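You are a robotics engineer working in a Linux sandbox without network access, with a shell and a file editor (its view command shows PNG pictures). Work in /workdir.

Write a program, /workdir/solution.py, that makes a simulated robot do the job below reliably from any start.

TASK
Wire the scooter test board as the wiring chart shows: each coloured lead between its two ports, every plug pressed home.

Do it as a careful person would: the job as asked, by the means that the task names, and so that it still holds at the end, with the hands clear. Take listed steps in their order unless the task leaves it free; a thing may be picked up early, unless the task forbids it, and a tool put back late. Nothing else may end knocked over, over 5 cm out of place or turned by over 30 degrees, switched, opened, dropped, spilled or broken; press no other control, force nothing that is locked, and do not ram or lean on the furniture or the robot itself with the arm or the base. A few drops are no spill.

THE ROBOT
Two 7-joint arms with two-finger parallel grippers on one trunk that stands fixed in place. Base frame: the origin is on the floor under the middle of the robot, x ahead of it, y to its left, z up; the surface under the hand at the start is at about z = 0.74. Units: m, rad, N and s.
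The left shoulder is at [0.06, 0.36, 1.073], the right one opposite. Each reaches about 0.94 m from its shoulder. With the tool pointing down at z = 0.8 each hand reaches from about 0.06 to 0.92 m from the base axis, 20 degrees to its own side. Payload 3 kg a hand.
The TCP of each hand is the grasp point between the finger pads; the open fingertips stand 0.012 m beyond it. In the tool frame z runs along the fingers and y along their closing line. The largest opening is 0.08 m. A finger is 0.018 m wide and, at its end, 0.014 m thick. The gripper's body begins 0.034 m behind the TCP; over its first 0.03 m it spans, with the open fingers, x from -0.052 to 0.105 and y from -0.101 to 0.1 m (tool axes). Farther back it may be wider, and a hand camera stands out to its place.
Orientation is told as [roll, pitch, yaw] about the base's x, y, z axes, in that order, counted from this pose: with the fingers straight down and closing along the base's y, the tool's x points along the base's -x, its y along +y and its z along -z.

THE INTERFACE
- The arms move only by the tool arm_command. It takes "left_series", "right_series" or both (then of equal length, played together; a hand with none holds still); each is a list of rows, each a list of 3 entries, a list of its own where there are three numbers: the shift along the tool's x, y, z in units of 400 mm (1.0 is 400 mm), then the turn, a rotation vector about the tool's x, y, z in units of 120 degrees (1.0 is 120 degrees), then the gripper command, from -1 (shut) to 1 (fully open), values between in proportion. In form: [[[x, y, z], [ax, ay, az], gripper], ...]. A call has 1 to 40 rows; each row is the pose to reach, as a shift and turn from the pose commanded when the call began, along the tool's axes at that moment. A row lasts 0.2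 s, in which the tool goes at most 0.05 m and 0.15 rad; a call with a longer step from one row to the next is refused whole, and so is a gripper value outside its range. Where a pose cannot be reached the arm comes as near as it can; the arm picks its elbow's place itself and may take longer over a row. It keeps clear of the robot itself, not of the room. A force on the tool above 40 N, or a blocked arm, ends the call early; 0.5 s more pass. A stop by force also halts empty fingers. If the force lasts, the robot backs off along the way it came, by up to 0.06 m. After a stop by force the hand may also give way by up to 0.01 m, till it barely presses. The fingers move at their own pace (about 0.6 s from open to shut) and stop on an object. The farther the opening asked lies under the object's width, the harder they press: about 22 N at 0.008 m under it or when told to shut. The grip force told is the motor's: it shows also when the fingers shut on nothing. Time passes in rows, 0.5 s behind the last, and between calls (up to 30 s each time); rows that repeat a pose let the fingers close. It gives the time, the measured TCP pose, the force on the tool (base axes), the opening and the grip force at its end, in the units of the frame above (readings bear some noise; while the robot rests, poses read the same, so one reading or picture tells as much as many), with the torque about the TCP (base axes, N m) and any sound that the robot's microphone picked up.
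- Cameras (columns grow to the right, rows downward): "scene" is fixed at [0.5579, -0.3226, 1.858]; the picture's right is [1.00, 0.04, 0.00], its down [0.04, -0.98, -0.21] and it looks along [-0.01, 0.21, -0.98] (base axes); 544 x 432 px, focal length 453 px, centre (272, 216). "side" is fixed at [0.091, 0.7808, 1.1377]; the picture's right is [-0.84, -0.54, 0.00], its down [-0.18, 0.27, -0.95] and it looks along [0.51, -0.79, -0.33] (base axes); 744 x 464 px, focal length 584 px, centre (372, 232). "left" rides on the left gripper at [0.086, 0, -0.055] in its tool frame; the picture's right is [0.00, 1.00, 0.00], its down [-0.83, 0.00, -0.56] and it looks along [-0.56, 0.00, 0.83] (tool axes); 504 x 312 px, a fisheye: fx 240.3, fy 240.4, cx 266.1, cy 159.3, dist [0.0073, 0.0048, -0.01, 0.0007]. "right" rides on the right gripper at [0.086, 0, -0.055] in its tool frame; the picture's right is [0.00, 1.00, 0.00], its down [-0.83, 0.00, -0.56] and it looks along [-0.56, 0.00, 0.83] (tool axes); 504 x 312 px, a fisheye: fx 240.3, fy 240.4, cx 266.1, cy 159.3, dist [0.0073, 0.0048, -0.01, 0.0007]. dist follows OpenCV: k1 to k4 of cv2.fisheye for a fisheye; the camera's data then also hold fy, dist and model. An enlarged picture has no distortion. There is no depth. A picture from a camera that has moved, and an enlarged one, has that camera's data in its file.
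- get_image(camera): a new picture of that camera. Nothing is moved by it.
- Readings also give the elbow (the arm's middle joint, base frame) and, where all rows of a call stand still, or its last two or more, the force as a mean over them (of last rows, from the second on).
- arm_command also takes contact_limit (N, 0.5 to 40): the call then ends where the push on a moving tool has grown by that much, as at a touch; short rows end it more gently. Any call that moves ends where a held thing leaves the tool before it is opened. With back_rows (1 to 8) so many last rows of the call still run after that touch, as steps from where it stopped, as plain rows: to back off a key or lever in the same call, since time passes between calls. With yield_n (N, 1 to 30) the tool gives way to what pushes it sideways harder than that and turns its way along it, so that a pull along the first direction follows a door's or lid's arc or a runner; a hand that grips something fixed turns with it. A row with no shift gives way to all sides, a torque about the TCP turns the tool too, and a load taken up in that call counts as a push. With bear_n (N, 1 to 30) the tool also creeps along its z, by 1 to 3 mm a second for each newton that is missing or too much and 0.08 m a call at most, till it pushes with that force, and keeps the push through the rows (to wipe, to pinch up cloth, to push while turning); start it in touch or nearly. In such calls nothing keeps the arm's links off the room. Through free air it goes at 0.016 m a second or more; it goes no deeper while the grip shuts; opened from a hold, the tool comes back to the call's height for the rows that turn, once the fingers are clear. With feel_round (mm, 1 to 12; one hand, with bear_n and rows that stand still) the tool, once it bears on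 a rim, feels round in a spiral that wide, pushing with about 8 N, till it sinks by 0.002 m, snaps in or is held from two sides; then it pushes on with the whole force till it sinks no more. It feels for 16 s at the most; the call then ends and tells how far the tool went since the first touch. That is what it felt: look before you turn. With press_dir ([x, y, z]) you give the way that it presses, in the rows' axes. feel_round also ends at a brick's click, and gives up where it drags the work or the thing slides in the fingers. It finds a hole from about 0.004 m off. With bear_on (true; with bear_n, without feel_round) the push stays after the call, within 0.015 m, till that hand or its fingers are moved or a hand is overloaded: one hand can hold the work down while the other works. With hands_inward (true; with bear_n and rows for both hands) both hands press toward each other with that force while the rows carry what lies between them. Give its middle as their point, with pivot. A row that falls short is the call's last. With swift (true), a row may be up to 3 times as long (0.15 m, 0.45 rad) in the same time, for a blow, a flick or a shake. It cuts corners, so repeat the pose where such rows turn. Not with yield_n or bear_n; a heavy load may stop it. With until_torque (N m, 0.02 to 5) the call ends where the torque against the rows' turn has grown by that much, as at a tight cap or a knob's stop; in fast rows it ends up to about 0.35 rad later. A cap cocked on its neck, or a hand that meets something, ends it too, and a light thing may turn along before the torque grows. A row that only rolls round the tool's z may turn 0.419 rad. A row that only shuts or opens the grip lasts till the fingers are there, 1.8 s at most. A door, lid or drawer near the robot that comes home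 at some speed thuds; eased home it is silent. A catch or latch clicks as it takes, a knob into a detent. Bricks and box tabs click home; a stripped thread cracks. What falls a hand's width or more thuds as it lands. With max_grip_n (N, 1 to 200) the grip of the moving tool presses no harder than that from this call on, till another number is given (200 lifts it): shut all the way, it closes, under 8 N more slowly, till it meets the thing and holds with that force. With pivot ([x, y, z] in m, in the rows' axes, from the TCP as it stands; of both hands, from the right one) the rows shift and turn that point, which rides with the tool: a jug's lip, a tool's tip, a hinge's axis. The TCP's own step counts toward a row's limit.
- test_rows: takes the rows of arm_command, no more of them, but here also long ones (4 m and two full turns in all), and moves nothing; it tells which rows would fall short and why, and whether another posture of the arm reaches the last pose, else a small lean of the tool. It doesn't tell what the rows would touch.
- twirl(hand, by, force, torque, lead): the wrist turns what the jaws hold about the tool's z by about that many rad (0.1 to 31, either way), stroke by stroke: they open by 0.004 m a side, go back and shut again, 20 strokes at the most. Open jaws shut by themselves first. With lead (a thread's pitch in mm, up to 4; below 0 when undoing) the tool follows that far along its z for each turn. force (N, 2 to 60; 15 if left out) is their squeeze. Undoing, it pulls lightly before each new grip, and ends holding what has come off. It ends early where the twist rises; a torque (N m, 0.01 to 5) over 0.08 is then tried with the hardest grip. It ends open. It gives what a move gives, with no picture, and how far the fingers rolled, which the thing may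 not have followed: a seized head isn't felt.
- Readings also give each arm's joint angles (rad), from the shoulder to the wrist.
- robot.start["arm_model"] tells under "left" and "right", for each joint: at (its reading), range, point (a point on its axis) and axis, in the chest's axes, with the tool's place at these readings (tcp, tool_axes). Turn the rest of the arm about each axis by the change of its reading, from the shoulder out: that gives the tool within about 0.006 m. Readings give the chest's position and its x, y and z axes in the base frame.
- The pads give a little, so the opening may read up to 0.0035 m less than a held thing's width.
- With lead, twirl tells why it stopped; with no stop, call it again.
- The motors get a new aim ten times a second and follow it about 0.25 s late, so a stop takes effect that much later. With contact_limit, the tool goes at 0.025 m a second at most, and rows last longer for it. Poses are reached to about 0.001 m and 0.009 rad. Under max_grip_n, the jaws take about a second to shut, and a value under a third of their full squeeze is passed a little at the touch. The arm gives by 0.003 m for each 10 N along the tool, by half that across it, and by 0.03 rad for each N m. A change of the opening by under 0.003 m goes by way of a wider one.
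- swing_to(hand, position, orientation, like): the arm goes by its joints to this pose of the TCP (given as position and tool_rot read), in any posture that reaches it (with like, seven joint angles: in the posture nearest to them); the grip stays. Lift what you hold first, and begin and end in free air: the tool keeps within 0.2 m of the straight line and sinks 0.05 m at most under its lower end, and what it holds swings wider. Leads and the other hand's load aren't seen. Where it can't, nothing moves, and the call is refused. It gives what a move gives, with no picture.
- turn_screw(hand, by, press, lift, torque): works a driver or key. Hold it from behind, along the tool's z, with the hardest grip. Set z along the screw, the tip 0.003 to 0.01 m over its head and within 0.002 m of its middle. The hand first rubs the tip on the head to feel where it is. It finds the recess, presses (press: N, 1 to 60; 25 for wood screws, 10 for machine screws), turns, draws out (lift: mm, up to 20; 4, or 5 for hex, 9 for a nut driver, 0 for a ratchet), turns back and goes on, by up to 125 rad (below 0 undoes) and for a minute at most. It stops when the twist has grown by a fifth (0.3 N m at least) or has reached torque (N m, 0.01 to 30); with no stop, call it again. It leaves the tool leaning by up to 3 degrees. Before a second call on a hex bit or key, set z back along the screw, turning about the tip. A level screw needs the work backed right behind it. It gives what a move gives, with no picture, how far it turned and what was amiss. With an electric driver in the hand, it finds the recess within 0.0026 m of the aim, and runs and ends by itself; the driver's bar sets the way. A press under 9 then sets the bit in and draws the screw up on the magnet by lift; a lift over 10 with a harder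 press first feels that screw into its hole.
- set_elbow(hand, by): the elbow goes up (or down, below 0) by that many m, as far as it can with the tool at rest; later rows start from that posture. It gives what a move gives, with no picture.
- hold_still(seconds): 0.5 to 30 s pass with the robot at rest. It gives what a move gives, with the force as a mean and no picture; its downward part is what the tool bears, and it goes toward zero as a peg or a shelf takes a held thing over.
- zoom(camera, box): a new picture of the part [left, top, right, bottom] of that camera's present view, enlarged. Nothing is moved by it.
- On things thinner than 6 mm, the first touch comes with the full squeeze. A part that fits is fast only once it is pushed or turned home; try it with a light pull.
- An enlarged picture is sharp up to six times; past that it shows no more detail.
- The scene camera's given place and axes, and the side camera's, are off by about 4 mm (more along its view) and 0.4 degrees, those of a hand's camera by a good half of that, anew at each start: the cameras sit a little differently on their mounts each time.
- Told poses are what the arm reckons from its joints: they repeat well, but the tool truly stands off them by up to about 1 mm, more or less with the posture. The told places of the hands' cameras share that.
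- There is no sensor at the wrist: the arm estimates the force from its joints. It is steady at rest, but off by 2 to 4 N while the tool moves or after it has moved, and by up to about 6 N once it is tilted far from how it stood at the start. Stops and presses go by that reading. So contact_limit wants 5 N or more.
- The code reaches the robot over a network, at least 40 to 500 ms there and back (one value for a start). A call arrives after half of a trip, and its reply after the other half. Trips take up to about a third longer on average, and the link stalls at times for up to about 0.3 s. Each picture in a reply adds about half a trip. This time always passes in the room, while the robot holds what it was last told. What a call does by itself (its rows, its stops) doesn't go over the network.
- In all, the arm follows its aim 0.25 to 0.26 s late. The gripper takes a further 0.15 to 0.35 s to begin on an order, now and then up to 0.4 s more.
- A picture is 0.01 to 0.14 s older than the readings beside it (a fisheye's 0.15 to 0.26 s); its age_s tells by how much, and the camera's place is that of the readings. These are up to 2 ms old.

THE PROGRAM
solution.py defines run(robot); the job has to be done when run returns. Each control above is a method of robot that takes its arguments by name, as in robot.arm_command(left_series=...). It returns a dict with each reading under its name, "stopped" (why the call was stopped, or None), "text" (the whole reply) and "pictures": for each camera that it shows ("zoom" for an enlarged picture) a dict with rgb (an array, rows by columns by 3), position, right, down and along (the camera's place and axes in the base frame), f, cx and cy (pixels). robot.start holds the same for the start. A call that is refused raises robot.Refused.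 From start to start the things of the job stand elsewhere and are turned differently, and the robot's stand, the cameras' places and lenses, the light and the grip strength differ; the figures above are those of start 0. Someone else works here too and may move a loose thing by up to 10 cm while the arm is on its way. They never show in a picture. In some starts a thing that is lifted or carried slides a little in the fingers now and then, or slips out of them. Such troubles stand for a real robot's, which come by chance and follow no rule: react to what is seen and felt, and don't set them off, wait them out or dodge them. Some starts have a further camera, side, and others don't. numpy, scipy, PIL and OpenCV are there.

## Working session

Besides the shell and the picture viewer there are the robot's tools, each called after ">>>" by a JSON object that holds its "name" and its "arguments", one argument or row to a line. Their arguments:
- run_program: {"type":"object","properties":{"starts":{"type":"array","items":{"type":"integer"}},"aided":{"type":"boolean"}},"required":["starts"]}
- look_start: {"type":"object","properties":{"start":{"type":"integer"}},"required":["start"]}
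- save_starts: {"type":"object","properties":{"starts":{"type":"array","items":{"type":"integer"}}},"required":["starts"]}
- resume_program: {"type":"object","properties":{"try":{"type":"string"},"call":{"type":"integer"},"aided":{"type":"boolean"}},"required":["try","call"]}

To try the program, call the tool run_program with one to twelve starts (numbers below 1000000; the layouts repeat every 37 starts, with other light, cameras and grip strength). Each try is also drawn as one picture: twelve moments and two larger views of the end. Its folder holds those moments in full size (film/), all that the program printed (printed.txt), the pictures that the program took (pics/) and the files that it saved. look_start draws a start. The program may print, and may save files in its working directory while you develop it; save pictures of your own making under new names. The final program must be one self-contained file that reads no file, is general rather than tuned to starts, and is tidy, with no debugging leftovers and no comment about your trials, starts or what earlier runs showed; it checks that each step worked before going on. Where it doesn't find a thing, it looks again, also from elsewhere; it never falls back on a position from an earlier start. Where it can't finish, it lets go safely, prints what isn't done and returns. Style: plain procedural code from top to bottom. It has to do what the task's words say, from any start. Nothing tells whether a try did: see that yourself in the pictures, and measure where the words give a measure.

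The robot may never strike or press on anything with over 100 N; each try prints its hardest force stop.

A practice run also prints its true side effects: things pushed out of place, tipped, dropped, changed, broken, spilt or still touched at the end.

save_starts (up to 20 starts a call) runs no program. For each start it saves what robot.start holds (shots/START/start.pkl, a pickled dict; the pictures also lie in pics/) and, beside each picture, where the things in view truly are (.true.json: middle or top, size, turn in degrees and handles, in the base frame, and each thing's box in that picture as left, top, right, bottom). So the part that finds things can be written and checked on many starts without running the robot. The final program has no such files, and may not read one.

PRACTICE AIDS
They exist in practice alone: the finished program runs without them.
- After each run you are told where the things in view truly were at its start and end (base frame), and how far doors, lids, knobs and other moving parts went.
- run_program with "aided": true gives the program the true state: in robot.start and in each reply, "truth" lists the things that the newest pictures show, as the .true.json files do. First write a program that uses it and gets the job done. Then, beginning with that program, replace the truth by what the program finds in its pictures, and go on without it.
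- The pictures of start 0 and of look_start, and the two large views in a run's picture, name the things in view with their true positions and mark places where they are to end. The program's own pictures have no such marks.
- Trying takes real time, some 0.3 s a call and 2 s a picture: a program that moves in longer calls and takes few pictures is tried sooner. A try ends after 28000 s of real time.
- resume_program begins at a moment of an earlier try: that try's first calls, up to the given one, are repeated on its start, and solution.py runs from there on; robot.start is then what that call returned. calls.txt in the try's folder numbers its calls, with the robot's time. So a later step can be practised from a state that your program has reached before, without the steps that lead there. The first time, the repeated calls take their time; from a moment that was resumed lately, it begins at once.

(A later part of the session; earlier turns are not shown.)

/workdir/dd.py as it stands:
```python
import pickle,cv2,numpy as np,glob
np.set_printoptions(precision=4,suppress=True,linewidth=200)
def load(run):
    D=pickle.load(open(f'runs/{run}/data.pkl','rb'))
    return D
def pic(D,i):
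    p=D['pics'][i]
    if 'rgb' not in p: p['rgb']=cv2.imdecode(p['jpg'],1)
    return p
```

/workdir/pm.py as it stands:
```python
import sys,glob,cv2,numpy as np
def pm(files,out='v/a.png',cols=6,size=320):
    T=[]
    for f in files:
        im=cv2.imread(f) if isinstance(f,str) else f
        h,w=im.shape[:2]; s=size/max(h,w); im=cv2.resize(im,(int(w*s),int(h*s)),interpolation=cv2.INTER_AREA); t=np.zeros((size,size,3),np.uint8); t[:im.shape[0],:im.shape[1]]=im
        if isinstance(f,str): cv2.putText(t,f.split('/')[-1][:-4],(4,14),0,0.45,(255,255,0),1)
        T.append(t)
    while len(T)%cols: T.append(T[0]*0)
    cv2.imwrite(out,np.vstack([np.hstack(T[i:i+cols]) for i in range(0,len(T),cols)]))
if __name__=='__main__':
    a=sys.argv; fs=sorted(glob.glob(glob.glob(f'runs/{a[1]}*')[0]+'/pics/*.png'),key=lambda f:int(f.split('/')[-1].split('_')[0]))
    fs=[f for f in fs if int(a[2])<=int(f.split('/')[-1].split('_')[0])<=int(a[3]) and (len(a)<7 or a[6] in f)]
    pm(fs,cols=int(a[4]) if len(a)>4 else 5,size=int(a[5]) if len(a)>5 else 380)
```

```bash
cd /workdir; cat L.sh; cat sp.py; cat sf.py; for s in 44 46 48 50 51 52 54 60 61 64 74 93; do echo == $s; grep -E "MISHAP|leant|heard|drag|unplug|press again|real time" runs/015_start$s/log.txt | grep -v "insert" | cut -c1-170 | head -12; done
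```

```text
L () 
{ 
    grep -v "fit spot" runs/$1/log.txt | awk -F'[][ ]' -v a=$2 -v b=$3 '$2>=a && $2<=b' | grep -v moved.0 | cut -c1-${4:-130}
}
# sp.py cols size run:tag:t0:t1 ...   pictures by tag/time
from dd import *
from pm import pm
import sys
ims=[]
for spec in sys.argv[3:]:
    run,tag,a,b=spec.split(':'); D=load(run); last=None
    for p in D['pics']:
        if float(a)<=p['time']<=float(b) and (not tag or p['tag'] in tag.split(',')):
            im=pic(D,p['index'])['rgb'][...,::-1].copy(); cv2.putText(im,f'{run[9:]} {p["hand"][0]} {p["tag"] or ""} {p["time"]:.0f}s #{p["index"]}',(4,24),0,.8,(255,255,0),2); ims.append(im)
pm(ims[:36],cols=int(sys.argv[1]),size=int(sys.argv[2]))
# sf.py RUN tag colour [from to] [full] : show fits
from t_fit import *
def fits(run,tag=None,colour=None):
    D=load(run); return D,[f for f in D['fits'] if (tag is None or f['tag'] in tag.split(',')) and (colour is None or f['colour'] in colour.split(','))]
def whole(p,q,text):
    im=p['rgb'][:,:,::-1].copy(); draw(p,q,(0,255,0),im); cv2.putText(im,text,(4,24),0,.8,(255,255,0),2); return im
if __name__=='__main__':
    ims=[]
    for spec in sys.argv[3:]:
        run,tag,col,a,b=spec.split(':'); D,F=fits(run,tag,col or None)
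        for f in F[int(a):int(b)]:
            for i in f['pics']: ims.append(whole(pic(D,i),f['plug'],f'{run[9:]} {f["tag"]} {D["pics"][i]["time"]:.0f}s {f["score"]:.2f}'))
    pm(ims,cols=int(sys.argv[1]),size=int(sys.argv[2]))
== 44
[46 74s 143r] drag 0.75 [-0.088   0.2346 -0.0115]
[190 294s 964r] drag 0.31 [-0.073  -0.3937 -0.0115]
[203 314s 1015r] drag 0.57 [-0.0498 -0.3293 -0.0115]
[225 352s 1131r]     None ['heard: thud'] ('right', [0.5093, -0.0106, 1.1441], [2.2, -1.2, 0.5], 0.0295, [0.661, -0.147, -0.147, 2.21, 0.972, 0.867, -1.637])
[412 641s 1767r] drag 0.20 [-0.0492  0.4657 -0.0115]
[488 763s 2035r] MISHAP green the fingers met something on the way down
[503 785s 2082r] MISHAP green the fingers met something on the way down
[519 808s 2118r] drag 0.32 [ 0.0129 -0.2611 -0.0115]
[746 1167s 2772r] real time 2772.0734639167786
== 46
[177 325s 984r] drag 0.22 [-0.0146 -0.3972 -0.0115]
[206 380s 1090r]     None ['heard: thud'] ('right', [0.6007, -0.22, 1.1844], [-1.6, -4.0, 2.2], 0.0499, [0.023, -0.038, -0.051, 1.99, 0.986, 1.379, 1.243])
[284 522s 1376r]     None ['heard: thud'] ('left', [0.5999, 0.0996, 1.1845], [2.0, -2.8, -1.4], 0.0496, [0.024, -0.012, 0.194, 1.976, 1.051, 1.178, 1.351])
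[316 575s 1516r] MISHAP yellow the plug did not snap home
[326 588s 1556r] MISHAP yellow the plug did not snap home
[459 838s 2030r]     None ['heard: thud'] ('right', [0.6003, -0.2213, 1.1846], [-0.8, -1.1, 0.7], 0.0496, [0.101, -0.04, -0.127, 1.988, 0.977, 1.377, 1.241])
[551 1011s 2346r] MISHAP white the plug did not snap home
[717 1318s 2853r] real time 2853.448189020157
== 48
[115 185s 609r] drag 0.10 [-0.0641  0.4666 -0.0115]
[448 726s 1943r] drag 0.57 [ 0.0219 -0.298  -0.0115]
[461 750s 1985r] drag 0.24 [ 0.0212 -0.3232 -0.0115]
[474 772s 2023r] drag 0.27 [ 0.0163 -0.3489 -0.0115]
[508 832s 2132r]     None ['heard: thud, thud'] ('right', [0.5095, -0.1711, 1.1844], [0.0, 1.2, -0.5], 0.0495, [0.091, -0.312, 0.003, 2.286, 1.018, 1.271, 1.286])
[655 1056s 2562r] MISHAP red the cable is no longer where it was seen
[668 1073s 2588r] MISHAP red the cable is no longer where it was seen
[681 1091s 2613r] MISHAP red the cable is no longer where it was seen
[694 1109s 2638r] MISHAP red the cable is no longer where it was seen
[707 1126s 2661r] MISHAP red the cable is no longer where it was seen
[724 1150s 2693r] MISHAP red the cable is no longer where it was seen
[737 1168s 2718r] MISHAP red the cable is no longer where it was seen
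== 50
[195 341s 1060r]     None ['heard: thud'] ('right', [0.5945, -0.2211, 1.1837], [-1.2, -0.7, -3.5], 0.0504, [0.077, -0.054, -0.106, 2.007, 0.981, 1.381, 1.236])
[259 453s 1286r] drag 0.31 [-0.0405  0.2481 -0.0115]
[478 838s 2056r]     None ['heard: thud'] ('right', [0.5947, -0.2204, 1.1833], [-2.2, 0.7, -2.7], 0.0504, [0.023, -0.058, -0.051, 2.014, 0.988, 1.37, 1.234])
[671 1178s 2666r] real time 2666.219741344452
== 51
[677 1037s 2568r] real time 2568.3305971622467
== 52
[182 295s 953r] drag 1.03 [-0.0647 -0.3166 -0.0115]
[464 754s 1958r]     None ['heard: thud'] ('right', [0.5103, -0.1703, 1.1847], [-2.5, 1.2, -0.3], 0.0505, [-0.065, -0.312, 0.138, 2.281, 1.058, 1.309, 1.267])
[661 1072s 2556r] real time 2556.36332654953
== 54
[123 221s 732r]     None ['heard: thud'] ('left', [0.6006, 0.1505, 1.1844], [-1.9, 0.9, 1.3], 0.0504, [0.265, -0.03, -0.147, 1.988, 1.016, 1.264, 1.312])
[265 473s 1357r]     None ['heard: thud'] ('left', [0.5985, 0.15, 1.1836], [-3.9, 0.7, 2.2], 0.0504, [0.171, -0.037, -0.052, 1.998, 1.019, 1.258, 1.304])
[296 523s 1476r] MISHAP yellow the plug did not snap home
[305 534s 1511r] MISHAP yellow the plug did not snap home
[316 547s 1550r] MISHAP yellow the plug did not snap home
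[320 549s 1561r] MISHAP yellow the plug does not sit well along the fingers
[323 556s 1577r]     None ['heard: thud'] ('left', [0.5994, 0.1517, 1.184], [-1.3, -1.1, 2.0], 0.0497, [0.382, 0.049, -0.016, 1.717, 0.005, 1.375, 0.367])
[527 924s 2278r]     None ['heard: thud'] ('right', [0.5996, -0.1687, 1.1843], [0.2, 1.6, -2.5], 0.0504, [0.187, -0.038, -0.106, 1.998, 1.012, 1.292, 1.286])
[720 1264s 2883r] real time 2883.0991384983063
== 60
[179 269s 912r] drag 1.02 [-0.0534 -0.3029 -0.0115]
[270 414s 1255r]     stopped in row 6 (right hand): the force on the tool passed its limit at 40 N (the readings are from after the ['the right forearm leant on something
[270 414s 1255r] MISHAP yellow a move was stopped: stopped in row 6 (right hand): the force on the tool passed its limit at 40 N (the readings are from after the stop); t
[272 415s 1258r]     stopped in row 1 (right hand): the arm was blocked; the commanded pose is now the measured one ['the right forearm leant on something, up to 40 N', '
[283 429s 1292r]     stopped in row 7 (right hand): the arm was blocked (forearm on something outside); the commanded pose is now t ['the right forearm leant on something
[283 429s 1292r] MISHAP yellow a move was stopped: stopped in row 7 (right hand): the arm was blocked (forearm on something outside); the commanded pose is now the measur
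[326 487s 1438r]     stopped in row 10 (right hand): the arm was blocked (forearm on something outside); the commanded pose is now  ['the right forearm leant on something
[326 487s 1438r] MISHAP yellow a move was stopped: stopped in row 10 (right hand): the arm was blocked (forearm on something outside); the commanded pose is now the measu
[719 1099s 2663r] real time 2663.370058298111
== 61
[165 313s 966r] MISHAP brown the plug did not snap home
[447 850s 2054r] MISHAP green the fingers met something on the way down
[463 879s 2091r] drag 0.27 [-0.0501 -0.2534 -0.0115]
[489 934s 2167r]     None ['heard: thud'] ('right', [0.5446, -0.1698, 1.1839], [0.5, 1.1, -1.9], 0.0494, [-0.086, -0.208, 0.157, 2.182, 1.054, 1.299, 1.257])
[554 1057s 2377r] drag 0.33 [-0.0115 -0.3915 -0.0115]
[688 1321s 2840r] press again 3
[691 1334s 2852r] MISHAP purple the fingers met something on the way down
[701 1348s 2867r] real time 2867.308594942093
== 64
[442 676s 1852r]     None ['heard: thud'] ('right', [0.5091, -0.2201, 1.1844], [1.3, 2.9, 0.5], 0.0504, [-0.192, -0.316, 0.138, 2.271, 1.012, 1.417, 1.211])
[632 974s 2444r] real time 2443.806435585022
== 74
[46 74s 143r] drag 1.38 [-0.0912  0.3049 -0.0115]
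[185 281s 932r] drag 0.45 [-0.05   -0.391  -0.0115]
[468 708s 1900r]     None ['heard: thud'] ('right', [0.5443, -0.1954, 1.1841], [-2.7, 1.4, 2.8], 0.0498, [-0.061, -0.206, 0.08, 2.175, 1.018, 1.344, 1.244])
[663 1011s 2476r] real time 2475.689123392105
== 93
[199 315s 1081r] drag 0.29 [-0.0055 -0.3919 -0.0115]
[212 336s 1118r] drag 0.18 [-0.0675 -0.3918 -0.0115]
[289 456s 1351r] drag 0.33 [-0.0098  0.2531 -0.0115]
[317 503s 1447r]     None ['heard: thud'] ('left', [0.6004, 0.1498, 1.184], [-1.7, -1.1, 3.2], 0.0499, [0.171, -0.03, -0.052, 1.99, 1.021, 1.262, 1.307])
[444 699s 1877r] drag 0.27 [-0.0468  0.4679 -0.0115]
[539 848s 2141r]     None ['heard: thud'] ('right', [0.6006, -0.1709, 1.1849], [-3.2, 1.5, 1.1], 0.0495, [0.168, -0.037, -0.093, 1.993, 1.011, 1.297, 1.286])
[726 1144s 2724r] real time 2723.5883831977844
```

View /workdir/runs/015_start48/film.png

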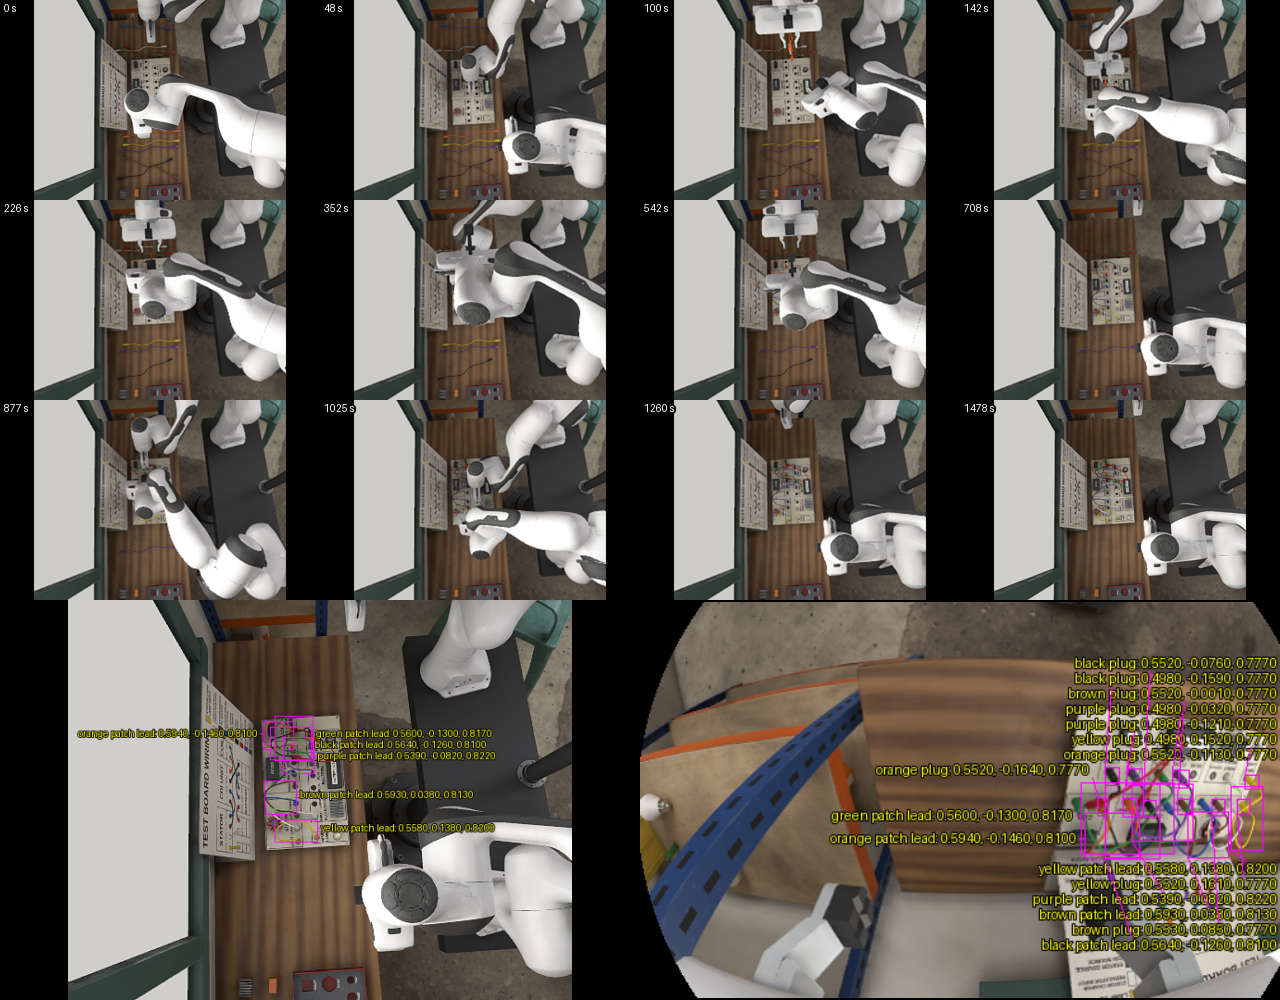

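```bash
cd /workdir; . L.sh; L 015_start48 436 660 150 | grep -E "step|grasp|drag|heard|spot|cost|cable|insert" | head -70; export OMP_NUM_THREADS=1; python3 sp.py 4 400 015_start48:survey:700:1060 015_start48:hang:800:860 015_start48:inspect:1100:1300
```

```text
[438 710s 1907r] step green {'left': None, 'right': None} [9, 15]
[441 713s 1916r] spot green 2.02 1.42 23.1 43 [-0.075  -0.2289 -0.0179]
[442 713s 1921r] spot green 1.96 1.09 23.0 43 [ 0.2465 -0.2266 -0.0176]
[442 713s 1922r] plug cost inf
[442 713s 1922r] pinch cost 2.33
[442 713s 1922r] grasp green right 2.33 [ 0.0187 -0.2371 -0.0115] None (0.219, np.float64(90.0)) 0.033
[444 719s 1927r] cable green 0.95 [-0.0002 -0.0005  0.    ]
[448 726s 1943r] drag 0.57 [ 0.0219 -0.298  -0.0115]
[451 735s 1961r] step green {'left': None, 'right': None} [9, 15]
[454 737s 1969r] spot green 2.15 1.13 26.5 42 [ 0.2279 -0.2249 -0.0171]
[455 737s 1972r] spot green 1.95 1.48 25.2 43 [-0.0722 -0.2802 -0.0177]
[455 737s 1972r] plug cost 3.95
[455 737s 1973r] pinch cost 1.32
[455 737s 1973r] grasp green right 1.32 [ 0.0191 -0.2992 -0.0115] None (0.219, np.float64(90.0)) 0.023
[457 743s 1977r] cable green 0.94 [ 0.0002  0.0005 -0.    ]
[461 750s 1985r] drag 0.24 [ 0.0212 -0.3232 -0.0115]
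[464 757s 1997r] step green {'left': None, 'right': None} [9, 15]
[467 759s 2004r] spot green 2.04 1.47 25.4 43 [-0.0699 -0.3017 -0.0179]
[468 759s 2007r] spot green 1.88 1.07 26.6 42 [ 0.2224 -0.2368 -0.0171]
[468 759s 2008r] plug cost 3.81
[468 759s 2008r] pinch cost 0.94
[468 759s 2008r] grasp green right 0.94 [ 0.016  -0.3219 -0.0115] None (0.225, np.float64(90.0)) 0.013
[470 765s 2013r] cable green 0.94 [-0.0006 -0.0014  0.    ]
[474 772s 2023r] drag 0.27 [ 0.0163 -0.3489 -0.0115]
[477 779s 2035r] step green {'left': None, 'right': None} [9, 15]
[480 781s 2043r] spot green 1.98 1.39 26.1 43 [-0.0694 -0.3283 -0.0181]
[481 781s 2046r] spot green 1.76 1.15 27.0 43 [ 0.2199 -0.2525 -0.017 ]
[481 781s 2046r] plug cost 2.94
[481 781s 2047r] pinch cost 0.69
[481 781s 2047r] grasp green right 0.69 [ 0.0169 -0.3495 -0.0115] None (0.225, np.float64(90.0)) 0.013
[483 787s 2051r] cable green 0.95 [-0.0001 -0.0005  0.    ]
[488 798s 2066r] step green {'left': None, 'right': 'cable'} [9, 15]
[506 827s 2124r] step green {'left': 'cross', 'right': 'cable'} [9, 15]
[508 832s 2132r]     None ['heard: thud, thud'] ('right', [0.5095, -0.1711, 1.1844], [0.0, 1.2, -0.5], 0.0495, [0.091, -0.312, 0.003, 2.286, 1.018, 1.
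[509 833s 2133r] step green {'left': 'cross', 'right': None} [9, 15]
[519 848s 2160r] step green {'left': None, 'right': 'along'} [9, 15]
[535 872s 2198r] step green {'left': 'cross', 'right': 'along'} [9, 15]
[541 883s 2230r] insert 9 [ 1.294   0.1269 -0.4692] [-4.6, -4.4, 17.2] snap
[543 887s 2240r] step green {'left': 'cross', 'right': None} [15]
[553 901s 2263r] step green {'left': None, 'right': 'along'} [15]
[559 912s 2290r] insert 15 [-0.1969  0.2541  0.2529] [-8.0, -5.5, 21.7] snap
[564 921s 2303r] step red {'left': None, 'right': None} [12, 13]
[567 924s 2311r] spot red 1.54 0.94 29.9 43 [ 0.0225 -0.1603  0.0058]
[568 924s 2313r] spot red 1.47 0.54 26.2 43 [ 0.0027 -0.1215  0.0057]
[569 924s 2316r] spot red 1.24 0.65 29.9 43 [ 0.0194 -0.1546  0.0091]
[569 924s 2317r] plug cost inf
[569 924s 2317r] pinch cost 22.39
[572 931s 2321r] step purple {'left': None, 'right': None} [14, 16]
[575 934s 2328r] spot purple 1.98 1.30 29.7 43 [-0.1171  0.3354 -0.0173]
[576 934s 2330r] spot purple 1.92 1.12 29.6 43 [ 0.203   0.3404 -0.0172]
[576 934s 2331r] plug cost 0.00
[576 934s 2331r] grasp purple left 0.00 [-0.1183  0.3354 -0.0092] 10 None 0.022
[583 950s 2348r] step purple {'left': 'cross', 'right': None} [14, 16]
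[594 967s 2381r] step purple {'left': None, 'right': 'along'} [14, 16]
[608 985s 2417r] step purple {'left': 'cross', 'right': 'along'} [14, 16]
[615 996s 2453r] insert 16 [0.9477 0.054  0.7355] [0.8, -1.1, 0.9] snap
[617 999s 2465r] step purple {'left': 'cross', 'right': None} [14]
[627 1014s 2486r] step purple {'left': None, 'right': 'along'} [14]
[634 1025s 2513r] insert 14 [0.6923 0.0252 0.4866] [-1.1, -1.3, 1.5] snap
[640 1036s 2527r] step red {'left': None, 'right': None} [12, 13]
[643 1038s 2533r] spot red 1.71 0.89 29.9 43 [ 0.0296 -0.1611  0.0058]
[644 1038s 2535r] spot red 1.59 0.53 0.5 8 [-0.0132 -0.1002  0.0067]
[645 1038s 2538r] spot red 1.25 0.61 29.9 43 [ 0.0265 -0.1575  0.0089]
[645 1038s 2539r] plug cost inf
[645 1038s 2539r] pinch cost 19.75
[648 1045s 2544r] step red {'left': None, 'right': None} [12, 13]
[651 1048s 2551r] spot red 1.65 0.89 29.6 43 [ 0.0294 -0.1612  0.0061]
[652 1048s 2554r] spot red 1.38 0.51 0.0 1 [-0.002  -0.117   0.0084]
[653 1048s 2556r] spot red 1.26 0.52 28.9 43 [ 0.0221 -0.1538  0.0131]
[653 1048s 2557r] plug cost inf
```

View /workdir/v/a.png

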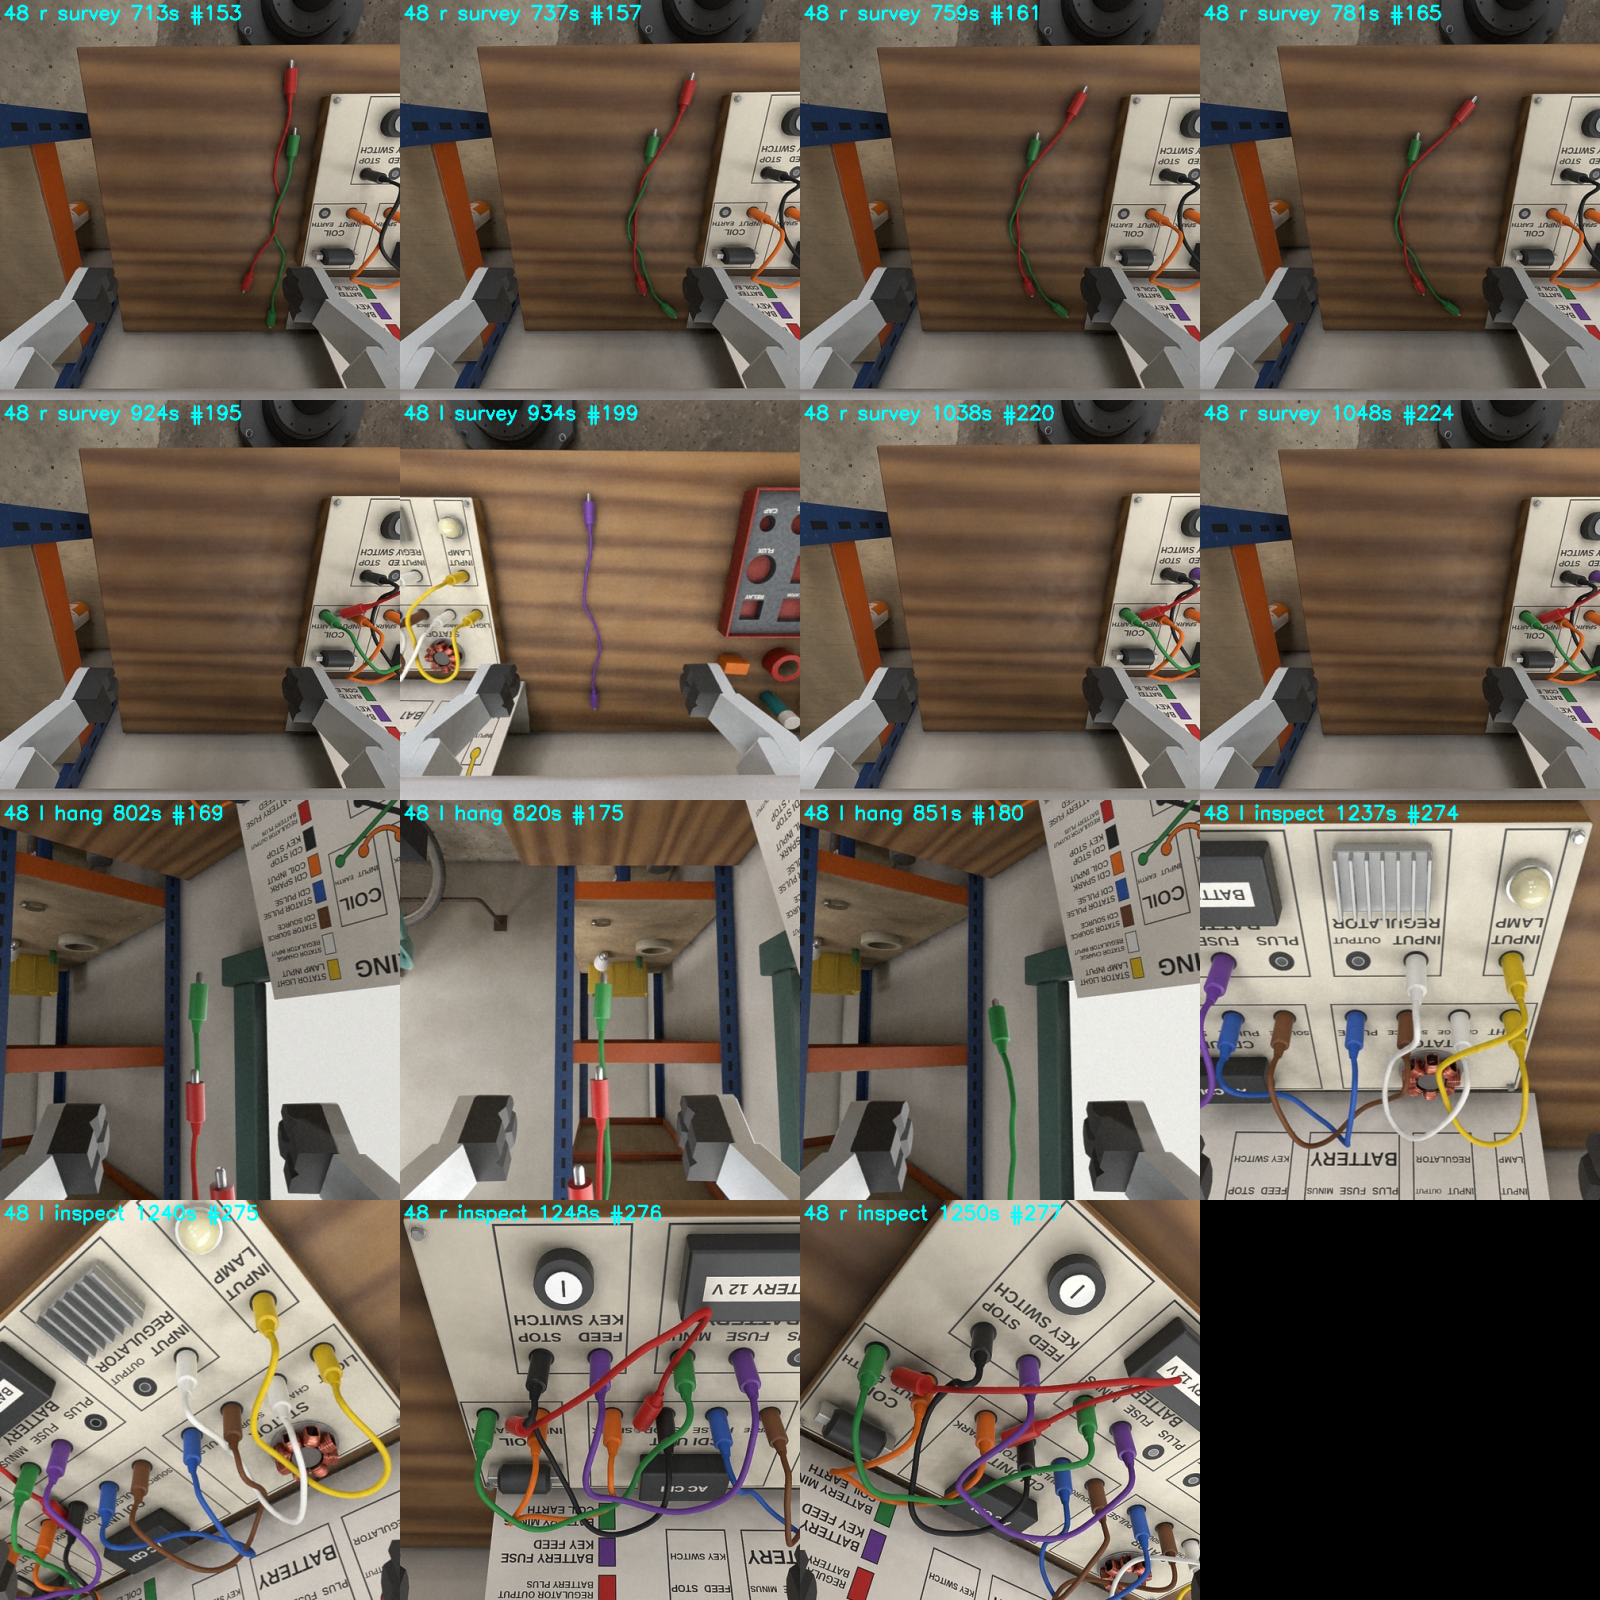

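```bash
cd /workdir; . L.sh; L 015_start60 245 345 330 | grep -v "^.*fit " | cut -c1-420 | head -60; grep -n "" runs/015_start60/calls.txt | sed -n '262,274p' | cut -c1-200; ls runs/015_start60/pics | head -30
```

```text
[246 376s 1173r] swing [-0.206, -0.716, 0.051, 2.69, 0.035, 1.169, -0.183]
[247 376s 1175r] step yellow {'left': None, 'right': None} [0, 10]
[250 379s 1182r] spot yellow 2.24 1.32 29.7 43 [-0.1271  0.3154 -0.017 ]
[251 379s 1185r] spot yellow 1.93 1.04 29.4 43 [ 0.1934  0.3066 -0.0171]
[251 379s 1185r] plug cost 0.01
[251 379s 1185r] grasp yellow left 0.01 [-0.1282  0.3155 -0.0091] 10 None 0.022
[256 390s 1198r] down 0.0001 [0.6, -0.1, -1.1]
[257 392s 1200r] in hand left [0.6272 8.6292] 99.8 deg 0.0117
[258 395s 1208r] step yellow {'left': 'cross', 'right': None} [0, 10]
[269 409s 1248r] hanging [-0.0002  0.0158 -0.0198] [-0.036  -0.0868 -0.9956]
[270 414s 1255r]     stopped in row 6 (right hand): the force on the tool passed its limit at 40 N (the readings are from after the ['the right forearm leant on something, up to 64 N', 'hardest press of base, trunk or arm so far: 64 N'] ('right', [0.5062, -0.006, 1.0798], [-2.6, 1.2, 1.7], 0.0497, [2.098, -1.025, -1.445, 2.428, 
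[270 414s 1255r] MISHAP yellow a move was stopped: stopped in row 6 (right hand): the force on the tool passed its limit at 40 N (the readings are from after the stop); the commanded pose is now the measured one
[272 415s 1258r]     stopped in row 1 (right hand): the arm was blocked; the commanded pose is now the measured one ['the right forearm leant on something, up to 40 N', 'hardest press of base, trunk or arm so far: 64 N'] ('right', [0.5064, -0.0062, 1.0796], [-1.9, 0.1, 2.9], 0.0497, [2.096, -1.023, -1.443, 2.431, 0.611, 0.218, -
[273 416s 1261r]     None ['hardest press of base, trunk or arm so far: 64 N'] ('right', [0.5066, -0.0827, 1.1022], [-1.8, 0.8, 3.0], 0.0497, [1.805, -0.995, -1.346, 2.499, 0.557, 0.41, -1.723])
[273 416s 1261r] step yellow {'left': 'cross', 'right': None} [0, 10]
[274 419s 1266r]     None ['hardest press of base, trunk or arm so far: 64 N'] ('left', [0.5103, 0.1, 1.3694], [1.3, 0.7, -0.3], 0.0119, [0.166, -0.29, 0.049, 1.866, 0.963, 1.398, 1.689]) ('right', [0.4182, -0.0327, 1.1221], [-0.8, -0.9, 2.0], 0.0497, [1.086, -0.482, -0.253, 2.737, 0.644, 0.012, -0.792])
[276 419s 1269r]     None ['hardest press of base, trunk or arm so far: 64 N']
[278 419s 1274r]     None ['hardest press of base, trunk or arm so far: 64 N']
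[280 425s 1280r]     None ['hardest press of base, trunk or arm so far: 64 N'] ('right', [0.5099, -0.051, 1.1207], [-1.0, -1.0, 3.5], 0.0497, [1.564, -0.38, -1.042, 2.33, 0.703, 0.682, -1.58])
[282 425s 1285r] hanging [ 0.0018  0.0175 -0.0198] [-0.035  -0.0845 -0.9958]
[283 429s 1292r]     stopped in row 7 (right hand): the arm was blocked (forearm on something outside); the commanded pose is now t ['the right forearm leant on something, up to 65 N', 'hardest press of base, trunk or arm so far: 64 N'] ('right', [0.5081, 0.0205, 1.0542], [-1.7, -0.6, 3.0], 0.0497, [2.243, -0.74, -1.653, 2.299, 
[283 429s 1292r] MISHAP yellow a move was stopped: stopped in row 7 (right hand): the arm was blocked (forearm on something outside); the commanded pose is now the measured one
[285 430s 1295r]     None ['hardest press of base, trunk or arm so far: 64 N'] ('right', [0.508, 0.0207, 1.0543], [-1.6, -0.4, 2.6], 0.0497, [2.243, -0.74, -1.653, 2.299, 1.491, 0.623, -2.512])
[286 432s 1298r]     None ['hardest press of base, trunk or arm so far: 64 N'] ('right', [0.5076, -0.0589, 1.0592], [-1.3, 1.3, 3.4], 0.0497, [1.946, -0.7, -1.562, 2.414, 1.342, 0.749, -2.412])
[286 432s 1298r] step yellow {'left': 'cross', 'right': None} [0, 10]
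[287 435s 1304r]     None ['hardest press of base, trunk or arm so far: 64 N'] ('left', [0.5103, 0.0995, 1.3701], [3.6, 1.0, -0.6], 0.0119, [0.22, -0.291, 0.005, 1.868, 0.953, 1.386, 0.916]) ('right', [0.4186, -0.0327, 1.1216], [-0.6, -1.0, 2.0], 0.0497, [0.944, -0.457, -0.086, 2.7, 0.906, 0.056, -0.993])
[289 435s 1308r]     None ['hardest press of base, trunk or arm so far: 64 N']
[291 435s 1312r]     None ['hardest press of base, trunk or arm so far: 64 N']
[293 435s 1317r]     None ['hardest press of base, trunk or arm so far: 64 N']
[295 444s 1323r]     None ['hardest press of base, trunk or arm so far: 64 N'] ('right', [0.5094, -0.0516, 1.1202], [-1.8, 0.7, 2.3], 0.0497, [1.112, -0.223, -0.648, 2.309, 0.946, 0.817, -1.737])
[297 444s 1329r] hanging [ 0.0582  0.0077 -0.0057] [-0.0596 -0.0176 -0.9981]
[298 448s 1335r]     None ['hardest press of base, trunk or arm so far: 64 N'] ('right', [0.5672, 0.0357, 1.0425], [-1.3, 1.2, 2.8], 0.0497, [0.983, 0.489, -0.656, 2.142, 2.199, 1.747, -2.407])
[299 449s 1338r]     None ['hardest press of base, trunk or arm so far: 64 N'] ('right', [0.568, 0.1042, 1.057], [-2.2, -1.0, 3.8], 0.0497, [1.025, 0.51, -0.581, 2.032, 2.281, 1.616, -2.374])
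[300 450s 1339r]     None ['hardest press of base, trunk or arm so far: 64 N'] ('right', [0.5686, 0.1028, 1.0582], [-3.3, -0.3, 3.3], 0.0497, [1.023, 0.506, -0.583, 2.033, 2.279, 1.616, -2.374])
[301 451s 1340r]     None ['hardest press of base, trunk or arm so far: 64 N'] ('right', [0.5672, 0.1038, 1.0574], [-3.0, 0.8, 3.4], 0.0497, [1.028, 0.501, -0.579, 2.04, 2.288, 1.609, -2.381])
[302 453s 1343r]     None ['hardest press of base, trunk or arm so far: 64 N'] ('right', [0.5674, 0.1039, 1.0572], [-3.3, 0.2, 3.4], 0.0121, [1.026, 0.504, -0.579, 2.039, 2.288, 1.613, -2.386])
[302 453s 1343r] in hand right [-0.5129  3.7899] 104.1 deg 0.0121
[302 453s 1343r] step yellow {'left': 'cable', 'right': 'cross'} [0, 10]
[303 455s 1349r]     None ['hardest press of base, trunk or arm so far: 64 N'] ('left', [0.5102, 0.2, 1.1838], [0.2, 2.9, -2.5], 0.0119, [0.15, -0.316, -0.117, 2.286, 0.974, 1.304, 0.483]) ('right', [0.5104, 0.0394, 1.1445], [-2.1, -0.9, 1.2], 0.0121, [1.278, -0.089, -0.689, 2.176, 1.262, 0.808, -1.836])
[304 457s 1352r]     None ['hardest press of base, trunk or arm so far: 64 N'] ('left', [0.5103, 0.1999, 1.184], [0.7, 2.7, -1.8], 0.0497, [0.152, -0.316, -0.117, 2.286, 0.974, 1.304, 0.483])
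[305 458s 1355r]     None ['hardest press of base, trunk or arm so far: 64 N'] ('left', [0.5109, 0.2488, 1.2184], [2.0, 2.5, -0.8], 0.0497, [0.105, -0.326, -0.188, 2.208, 0.908, 1.436, 0.501])
[305 458s 1355r] step yellow {'left': None, 'right': 'cross'} [0, 10]
[306 460s 1360r]     None ['hardest press of base, trunk or arm so far: 64 N'] ('left', [0.4719, 0.1575, 1.2218], [2.3, 3.2, -0.7], 0.0398, [0.25, -0.452, -0.098, 2.337, 0.974, 1.25, -0.176]) ('right', [0.5096, 0.0402, 1.1445], [-3.4, -2.5, 1.2], 0.0121, [1.26, -0.086, -0.639, 2.136, 0.946, 0.775, -1.569])
[308 464s 1369r]     None ['hardest press of base, trunk or arm so far: 64 N'] ('left', [0.5094, 0.1019, 1.1804], [2.2, 2.4, -0.3], 0.0398, [0.18, -0.274, 0.073, 2.276, 1.112, 1.145, 1.316])
[310 464s 1374r] in hand right [-3.0358 -0.2087] 103.4 deg 0.0121
[311 466s 1379r]     None ['hardest press of base, trunk or arm so far: 64 N'] ('left', [0.5089, 0.0611, 1.16], [0.8, 4.4, -1.2], 0.0398, [0.22, -0.223, 0.133, 2.272, 1.155, 1.047, 1.316])
[312 468s 1383r]     None ['hardest press of base, trunk or arm so far: 64 N'] ('left', [0.5096, 0.0613, 1.1604], [3.4, 6.5, -1.9], 0.0121, [0.22, -0.227, 0.138, 2.274, 1.15, 1.033, 1.323])
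[312 468s 1383r] in hand left [-0.0315 23.4292] 0.3 deg 0.0121
[313 469s 1386r]     None ['hardest press of base, trunk or arm so far: 64 N'] ('right', [0.5093, 0.0398, 1.1446], [-1.7, -0.6, 0.8], 0.0299, [1.258, -0.087, -0.639, 2.138, 0.948, 0.777, -1.571])
[314 470s 1389r]     None ['hardest press of base, trunk or arm so far: 64 N'] ('right', [0.5093, -0.0273, 1.2038], [-1.6, -0.6, 3.1], 0.0299, [1.21, -0.284, -0.672, 2.164, 0.719, 0.871, -1.44])
[314 470s 1389r] step yellow {'left': 'along', 'right': None} [0, 10]
[315 473s 1396r]     None ['hardest press of base, trunk or arm so far: 64 N'] ('left', [0.5104, 0.0509, 1.3145], [0.2, 1.9, -1.9], 0.0121, [0.244, -0.269, 0.093, 1.977, 0.998, 1.225, 0.86]) ('right', [0.4175, -0.0321, 1.1219], [-3.2, -0.9, 1.5], 0.0499, [1.051, -0.475, -0.204, 2.726, 0.737, 0.019, -0.862])
[317 473s 1401r]     None ['hardest press of base, trunk or arm so far: 64 N']
[319 473s 1408r]     None ['hardest press of base, trunk or arm so far: 64 N']
[321 473s 1416r]     None ['hardest press of base, trunk or arm so far: 64 N']
[323 482s 1422r]     None ['hardest press of base, trunk or arm so far: 64 N'] ('right', [0.5095, -0.0504, 1.1202], [-2.1, -2.2, 3.0], 0.0499, [1.447, -0.314, -0.944, 2.321, 0.805, 0.73, -1.644])
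[325 482s 1429r] hanging [ 0.0262 -0.0042  0.006 ] [-0.0289  0.197  -0.98  ]
[326 487s 1438r]     stopped in row 10 (right hand): the arm was blocked (forearm on something outside); the commanded pose is now  ['the right forearm leant on something, up to 69 N', 'hardest press of base, trunk or arm so far: 64 N'] ('right', [0.5325, 0.0146, 1.0536], [-2.1, -0.9, 3.3], 0.0499, [2.428, -0.663, -1.977, 2.231,
[326 487s 1438r] MISHAP yellow a move was stopped: stopped in row 10 (right hand): the arm was blocked (forearm on something outside); the commanded pose is now the measured one
[328 488s 1442r]     None ['hardest press of base, trunk or arm so far: 64 N'] ('right', [0.532, 0.0151, 1.0539], [-1.7, -0.5, 3.4], 0.0499, [2.428, -0.661, -1.977, 2.231, 1.691, 1.096, -2.697])
262:262 401.6 s zoom
263:263 404.0 s hold_still
264:264 404.1 s zoom
265:265 407.2 s hold_still
266:266 407.3 s zoom
267:267 409.3 s arm_command
268:268 409.4 s zoom
269:269 410.3 s zoom
270:270 414.0 s arm_command
271:271 414.1 s get_image
272:272 414.7 s arm_command
273:273 416.3 s arm_command
274:274 418.9 s arm_command
000_left.json
000_left.png
000_right.json
000_right.png
000_scene.json
000_scene.png
000_side.json
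000_side.png
003_zoom.json
003_zoom.png
006_zoom.json
006_zoom.png
008_zoom.json
008_zoom.png
011_zoom.json
011_zoom.png
013_zoom.json
013_zoom.png
021_zoom.json
021_zoom.png
023_zoom.json
023_zoom.png
026_zoom.json
026_zoom.png
028_zoom.json
028_zoom.png
031_zoom.json
031_zoom.png
039_zoom.json
039_zoom.png
```

```bash
cd /workdir; cat kin.py; cat dd.py
```

```text
import pickle, numpy as np
from scipy.spatial.transform import Rotation as Rot
from scipy.optimize import least_squares
np.set_printoptions(precision=3,suppress=True,linewidth=200)
M=pickle.load(open('shots/0/start.pkl','rb'))['arm_model']
def fk(h,q,full=False):
    m=M[h]; R=np.eye(3); t=np.zeros(3); pts=[]
    for a,p,d in zip(m['axis'],m['point'],np.array(q)-m['at']):
        pts.append(R@p+t+[0,0,1.073]); r=Rot.from_rotvec(np.array(a)*d).as_matrix(); t=t+R@(p-r@p); R=R@r
    P=R@m['tcp']+t+[0,0,1.073]; T=R@np.array(m['tool_axes']).T
    return (P,T,np.array(pts)) if full else (P,T)
def ik(h,p,R,q0):
    lo,hi=np.array(M[h]['range']).T; mid=(lo+hi)/2
    def f(q):
        P,T=fk(h,q); return np.r_[(P-p)*10,Rot.from_matrix(T@R.T).as_rotvec()*2,0.02*(q-q0),0.02*q[2]]
    s=least_squares(f,np.clip(q0,lo+1e-3,hi-1e-3),bounds=(lo,hi)); return s.x,np.linalg.norm(s.fun[:6]),np.minimum(s.x-lo,hi-s.x).min()
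def frame(z,x):
    z=np.array(z,float); z/=np.linalg.norm(z); x=np.array(x,float); x-=z*(x@z); x/=np.linalg.norm(x)
    return np.column_stack([x,np.cross(z,x),z])
if __name__=='__main__':
    for X,Y in [(0.5,0.3),(0.5,0.0),(0.66,0.3),(0.66,-0.15)]:
      for az in (60,90,110):
        u=np.array([np.cos(np.radians(az)),np.sin(np.radians(az)),0]); t=np.radians(50); Z=np.array([0,0,1.])
        p=np.array([X,Y,0.92]); d=u*np.sin(t)-Z*np.cos(t); zb=-u*np.cos(t)-Z*np.sin(t)
        print(X,Y,az)
        for n,h,R,q7 in [('B','left',frame(zb,d),-1.5),('A out','right',frame(d,zb),-1.),('A in+','right',frame(d,-zb),1.8),('A in-','right',frame(d,-zb),-3.2)]:
            q,e,m=ik(h,p,R,np.array([0.3,0.1,0,2.2,0,0.8,q7])); print('   ',n,q,round(e,3),round(m,2))
import pickle,cv2,numpy as np,glob
np.set_printoptions(precision=4,suppress=True,linewidth=200)
def load(run):
    D=pickle.load(open(f'runs/{run}/data.pkl','rb'))
    return D
def pic(D,i):
    p=D['pics'][i]
    if 'rgb' not in p: p['rgb']=cv2.imdecode(p['jpg'],1)
    return p
```

```bash
cd /workdir; ls runs/015_start60/pics | grep -E "side|scene" | tr '\n' ' '; python3 - <<'E'
import cv2,glob
from pm import pm
fs=sorted(glob.glob('runs/015_start60/pics/*_side.png'))
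print(fs)
ims=[cv2.imread(f) for f in fs if any(k in f for k in ('271','284','327'))]
import numpy as np
cv2.imwrite('v/a.png',np.vstack([np.hstack(ims[:2]),np.hstack([ims[2],cv2.resize(cv2.imread('runs/015_start60/pics/000_scene.png'),(ims[2].shape[1],ims[2].shape[0]))])]))
E
```

```text
000_scene.json 000_scene.png 000_side.json 000_side.png 121_side.json 121_side.png 199_side.json 199_side.png 284_side.json 284_side.png 310_side.json 310_side.png 324_side.json 324_side.png 369_side.json 369_side.png 419_side.json 419_side.png 486_side.json 486_side.png 550_side.json 550_side.png 631_side.json 631_side.png 698_side.json 698_side.png 763_side.json 763_side.png 776_side.json 776_side.png ['runs/015_start60/pics/000_side.png', 'runs/015_start60/pics/121_side.png', 'runs/015_start60/pics/199_side.png', 'runs/015_start60/pics/284_side.png', 'runs/015_start60/pics/310_side.png', 'runs/015_start60/pics/324_side.png', 'runs/015_start60/pics/369_side.png', 'runs/015_start60/pics/419_side.png', 'runs/015_start60/pics/486_side.png', 'runs/015_start60/pics/550_side.png', 'runs/015_start60/pics/631_side.png', 'runs/015_start60/pics/698_side.png', 'runs/015_start60/pics/763_side.png', 'runs/015_start60/pics/776_side.png']Traceback (most recent call last):
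  File "<stdin>", line 7, in <module>
IndexError: list index out of range
```

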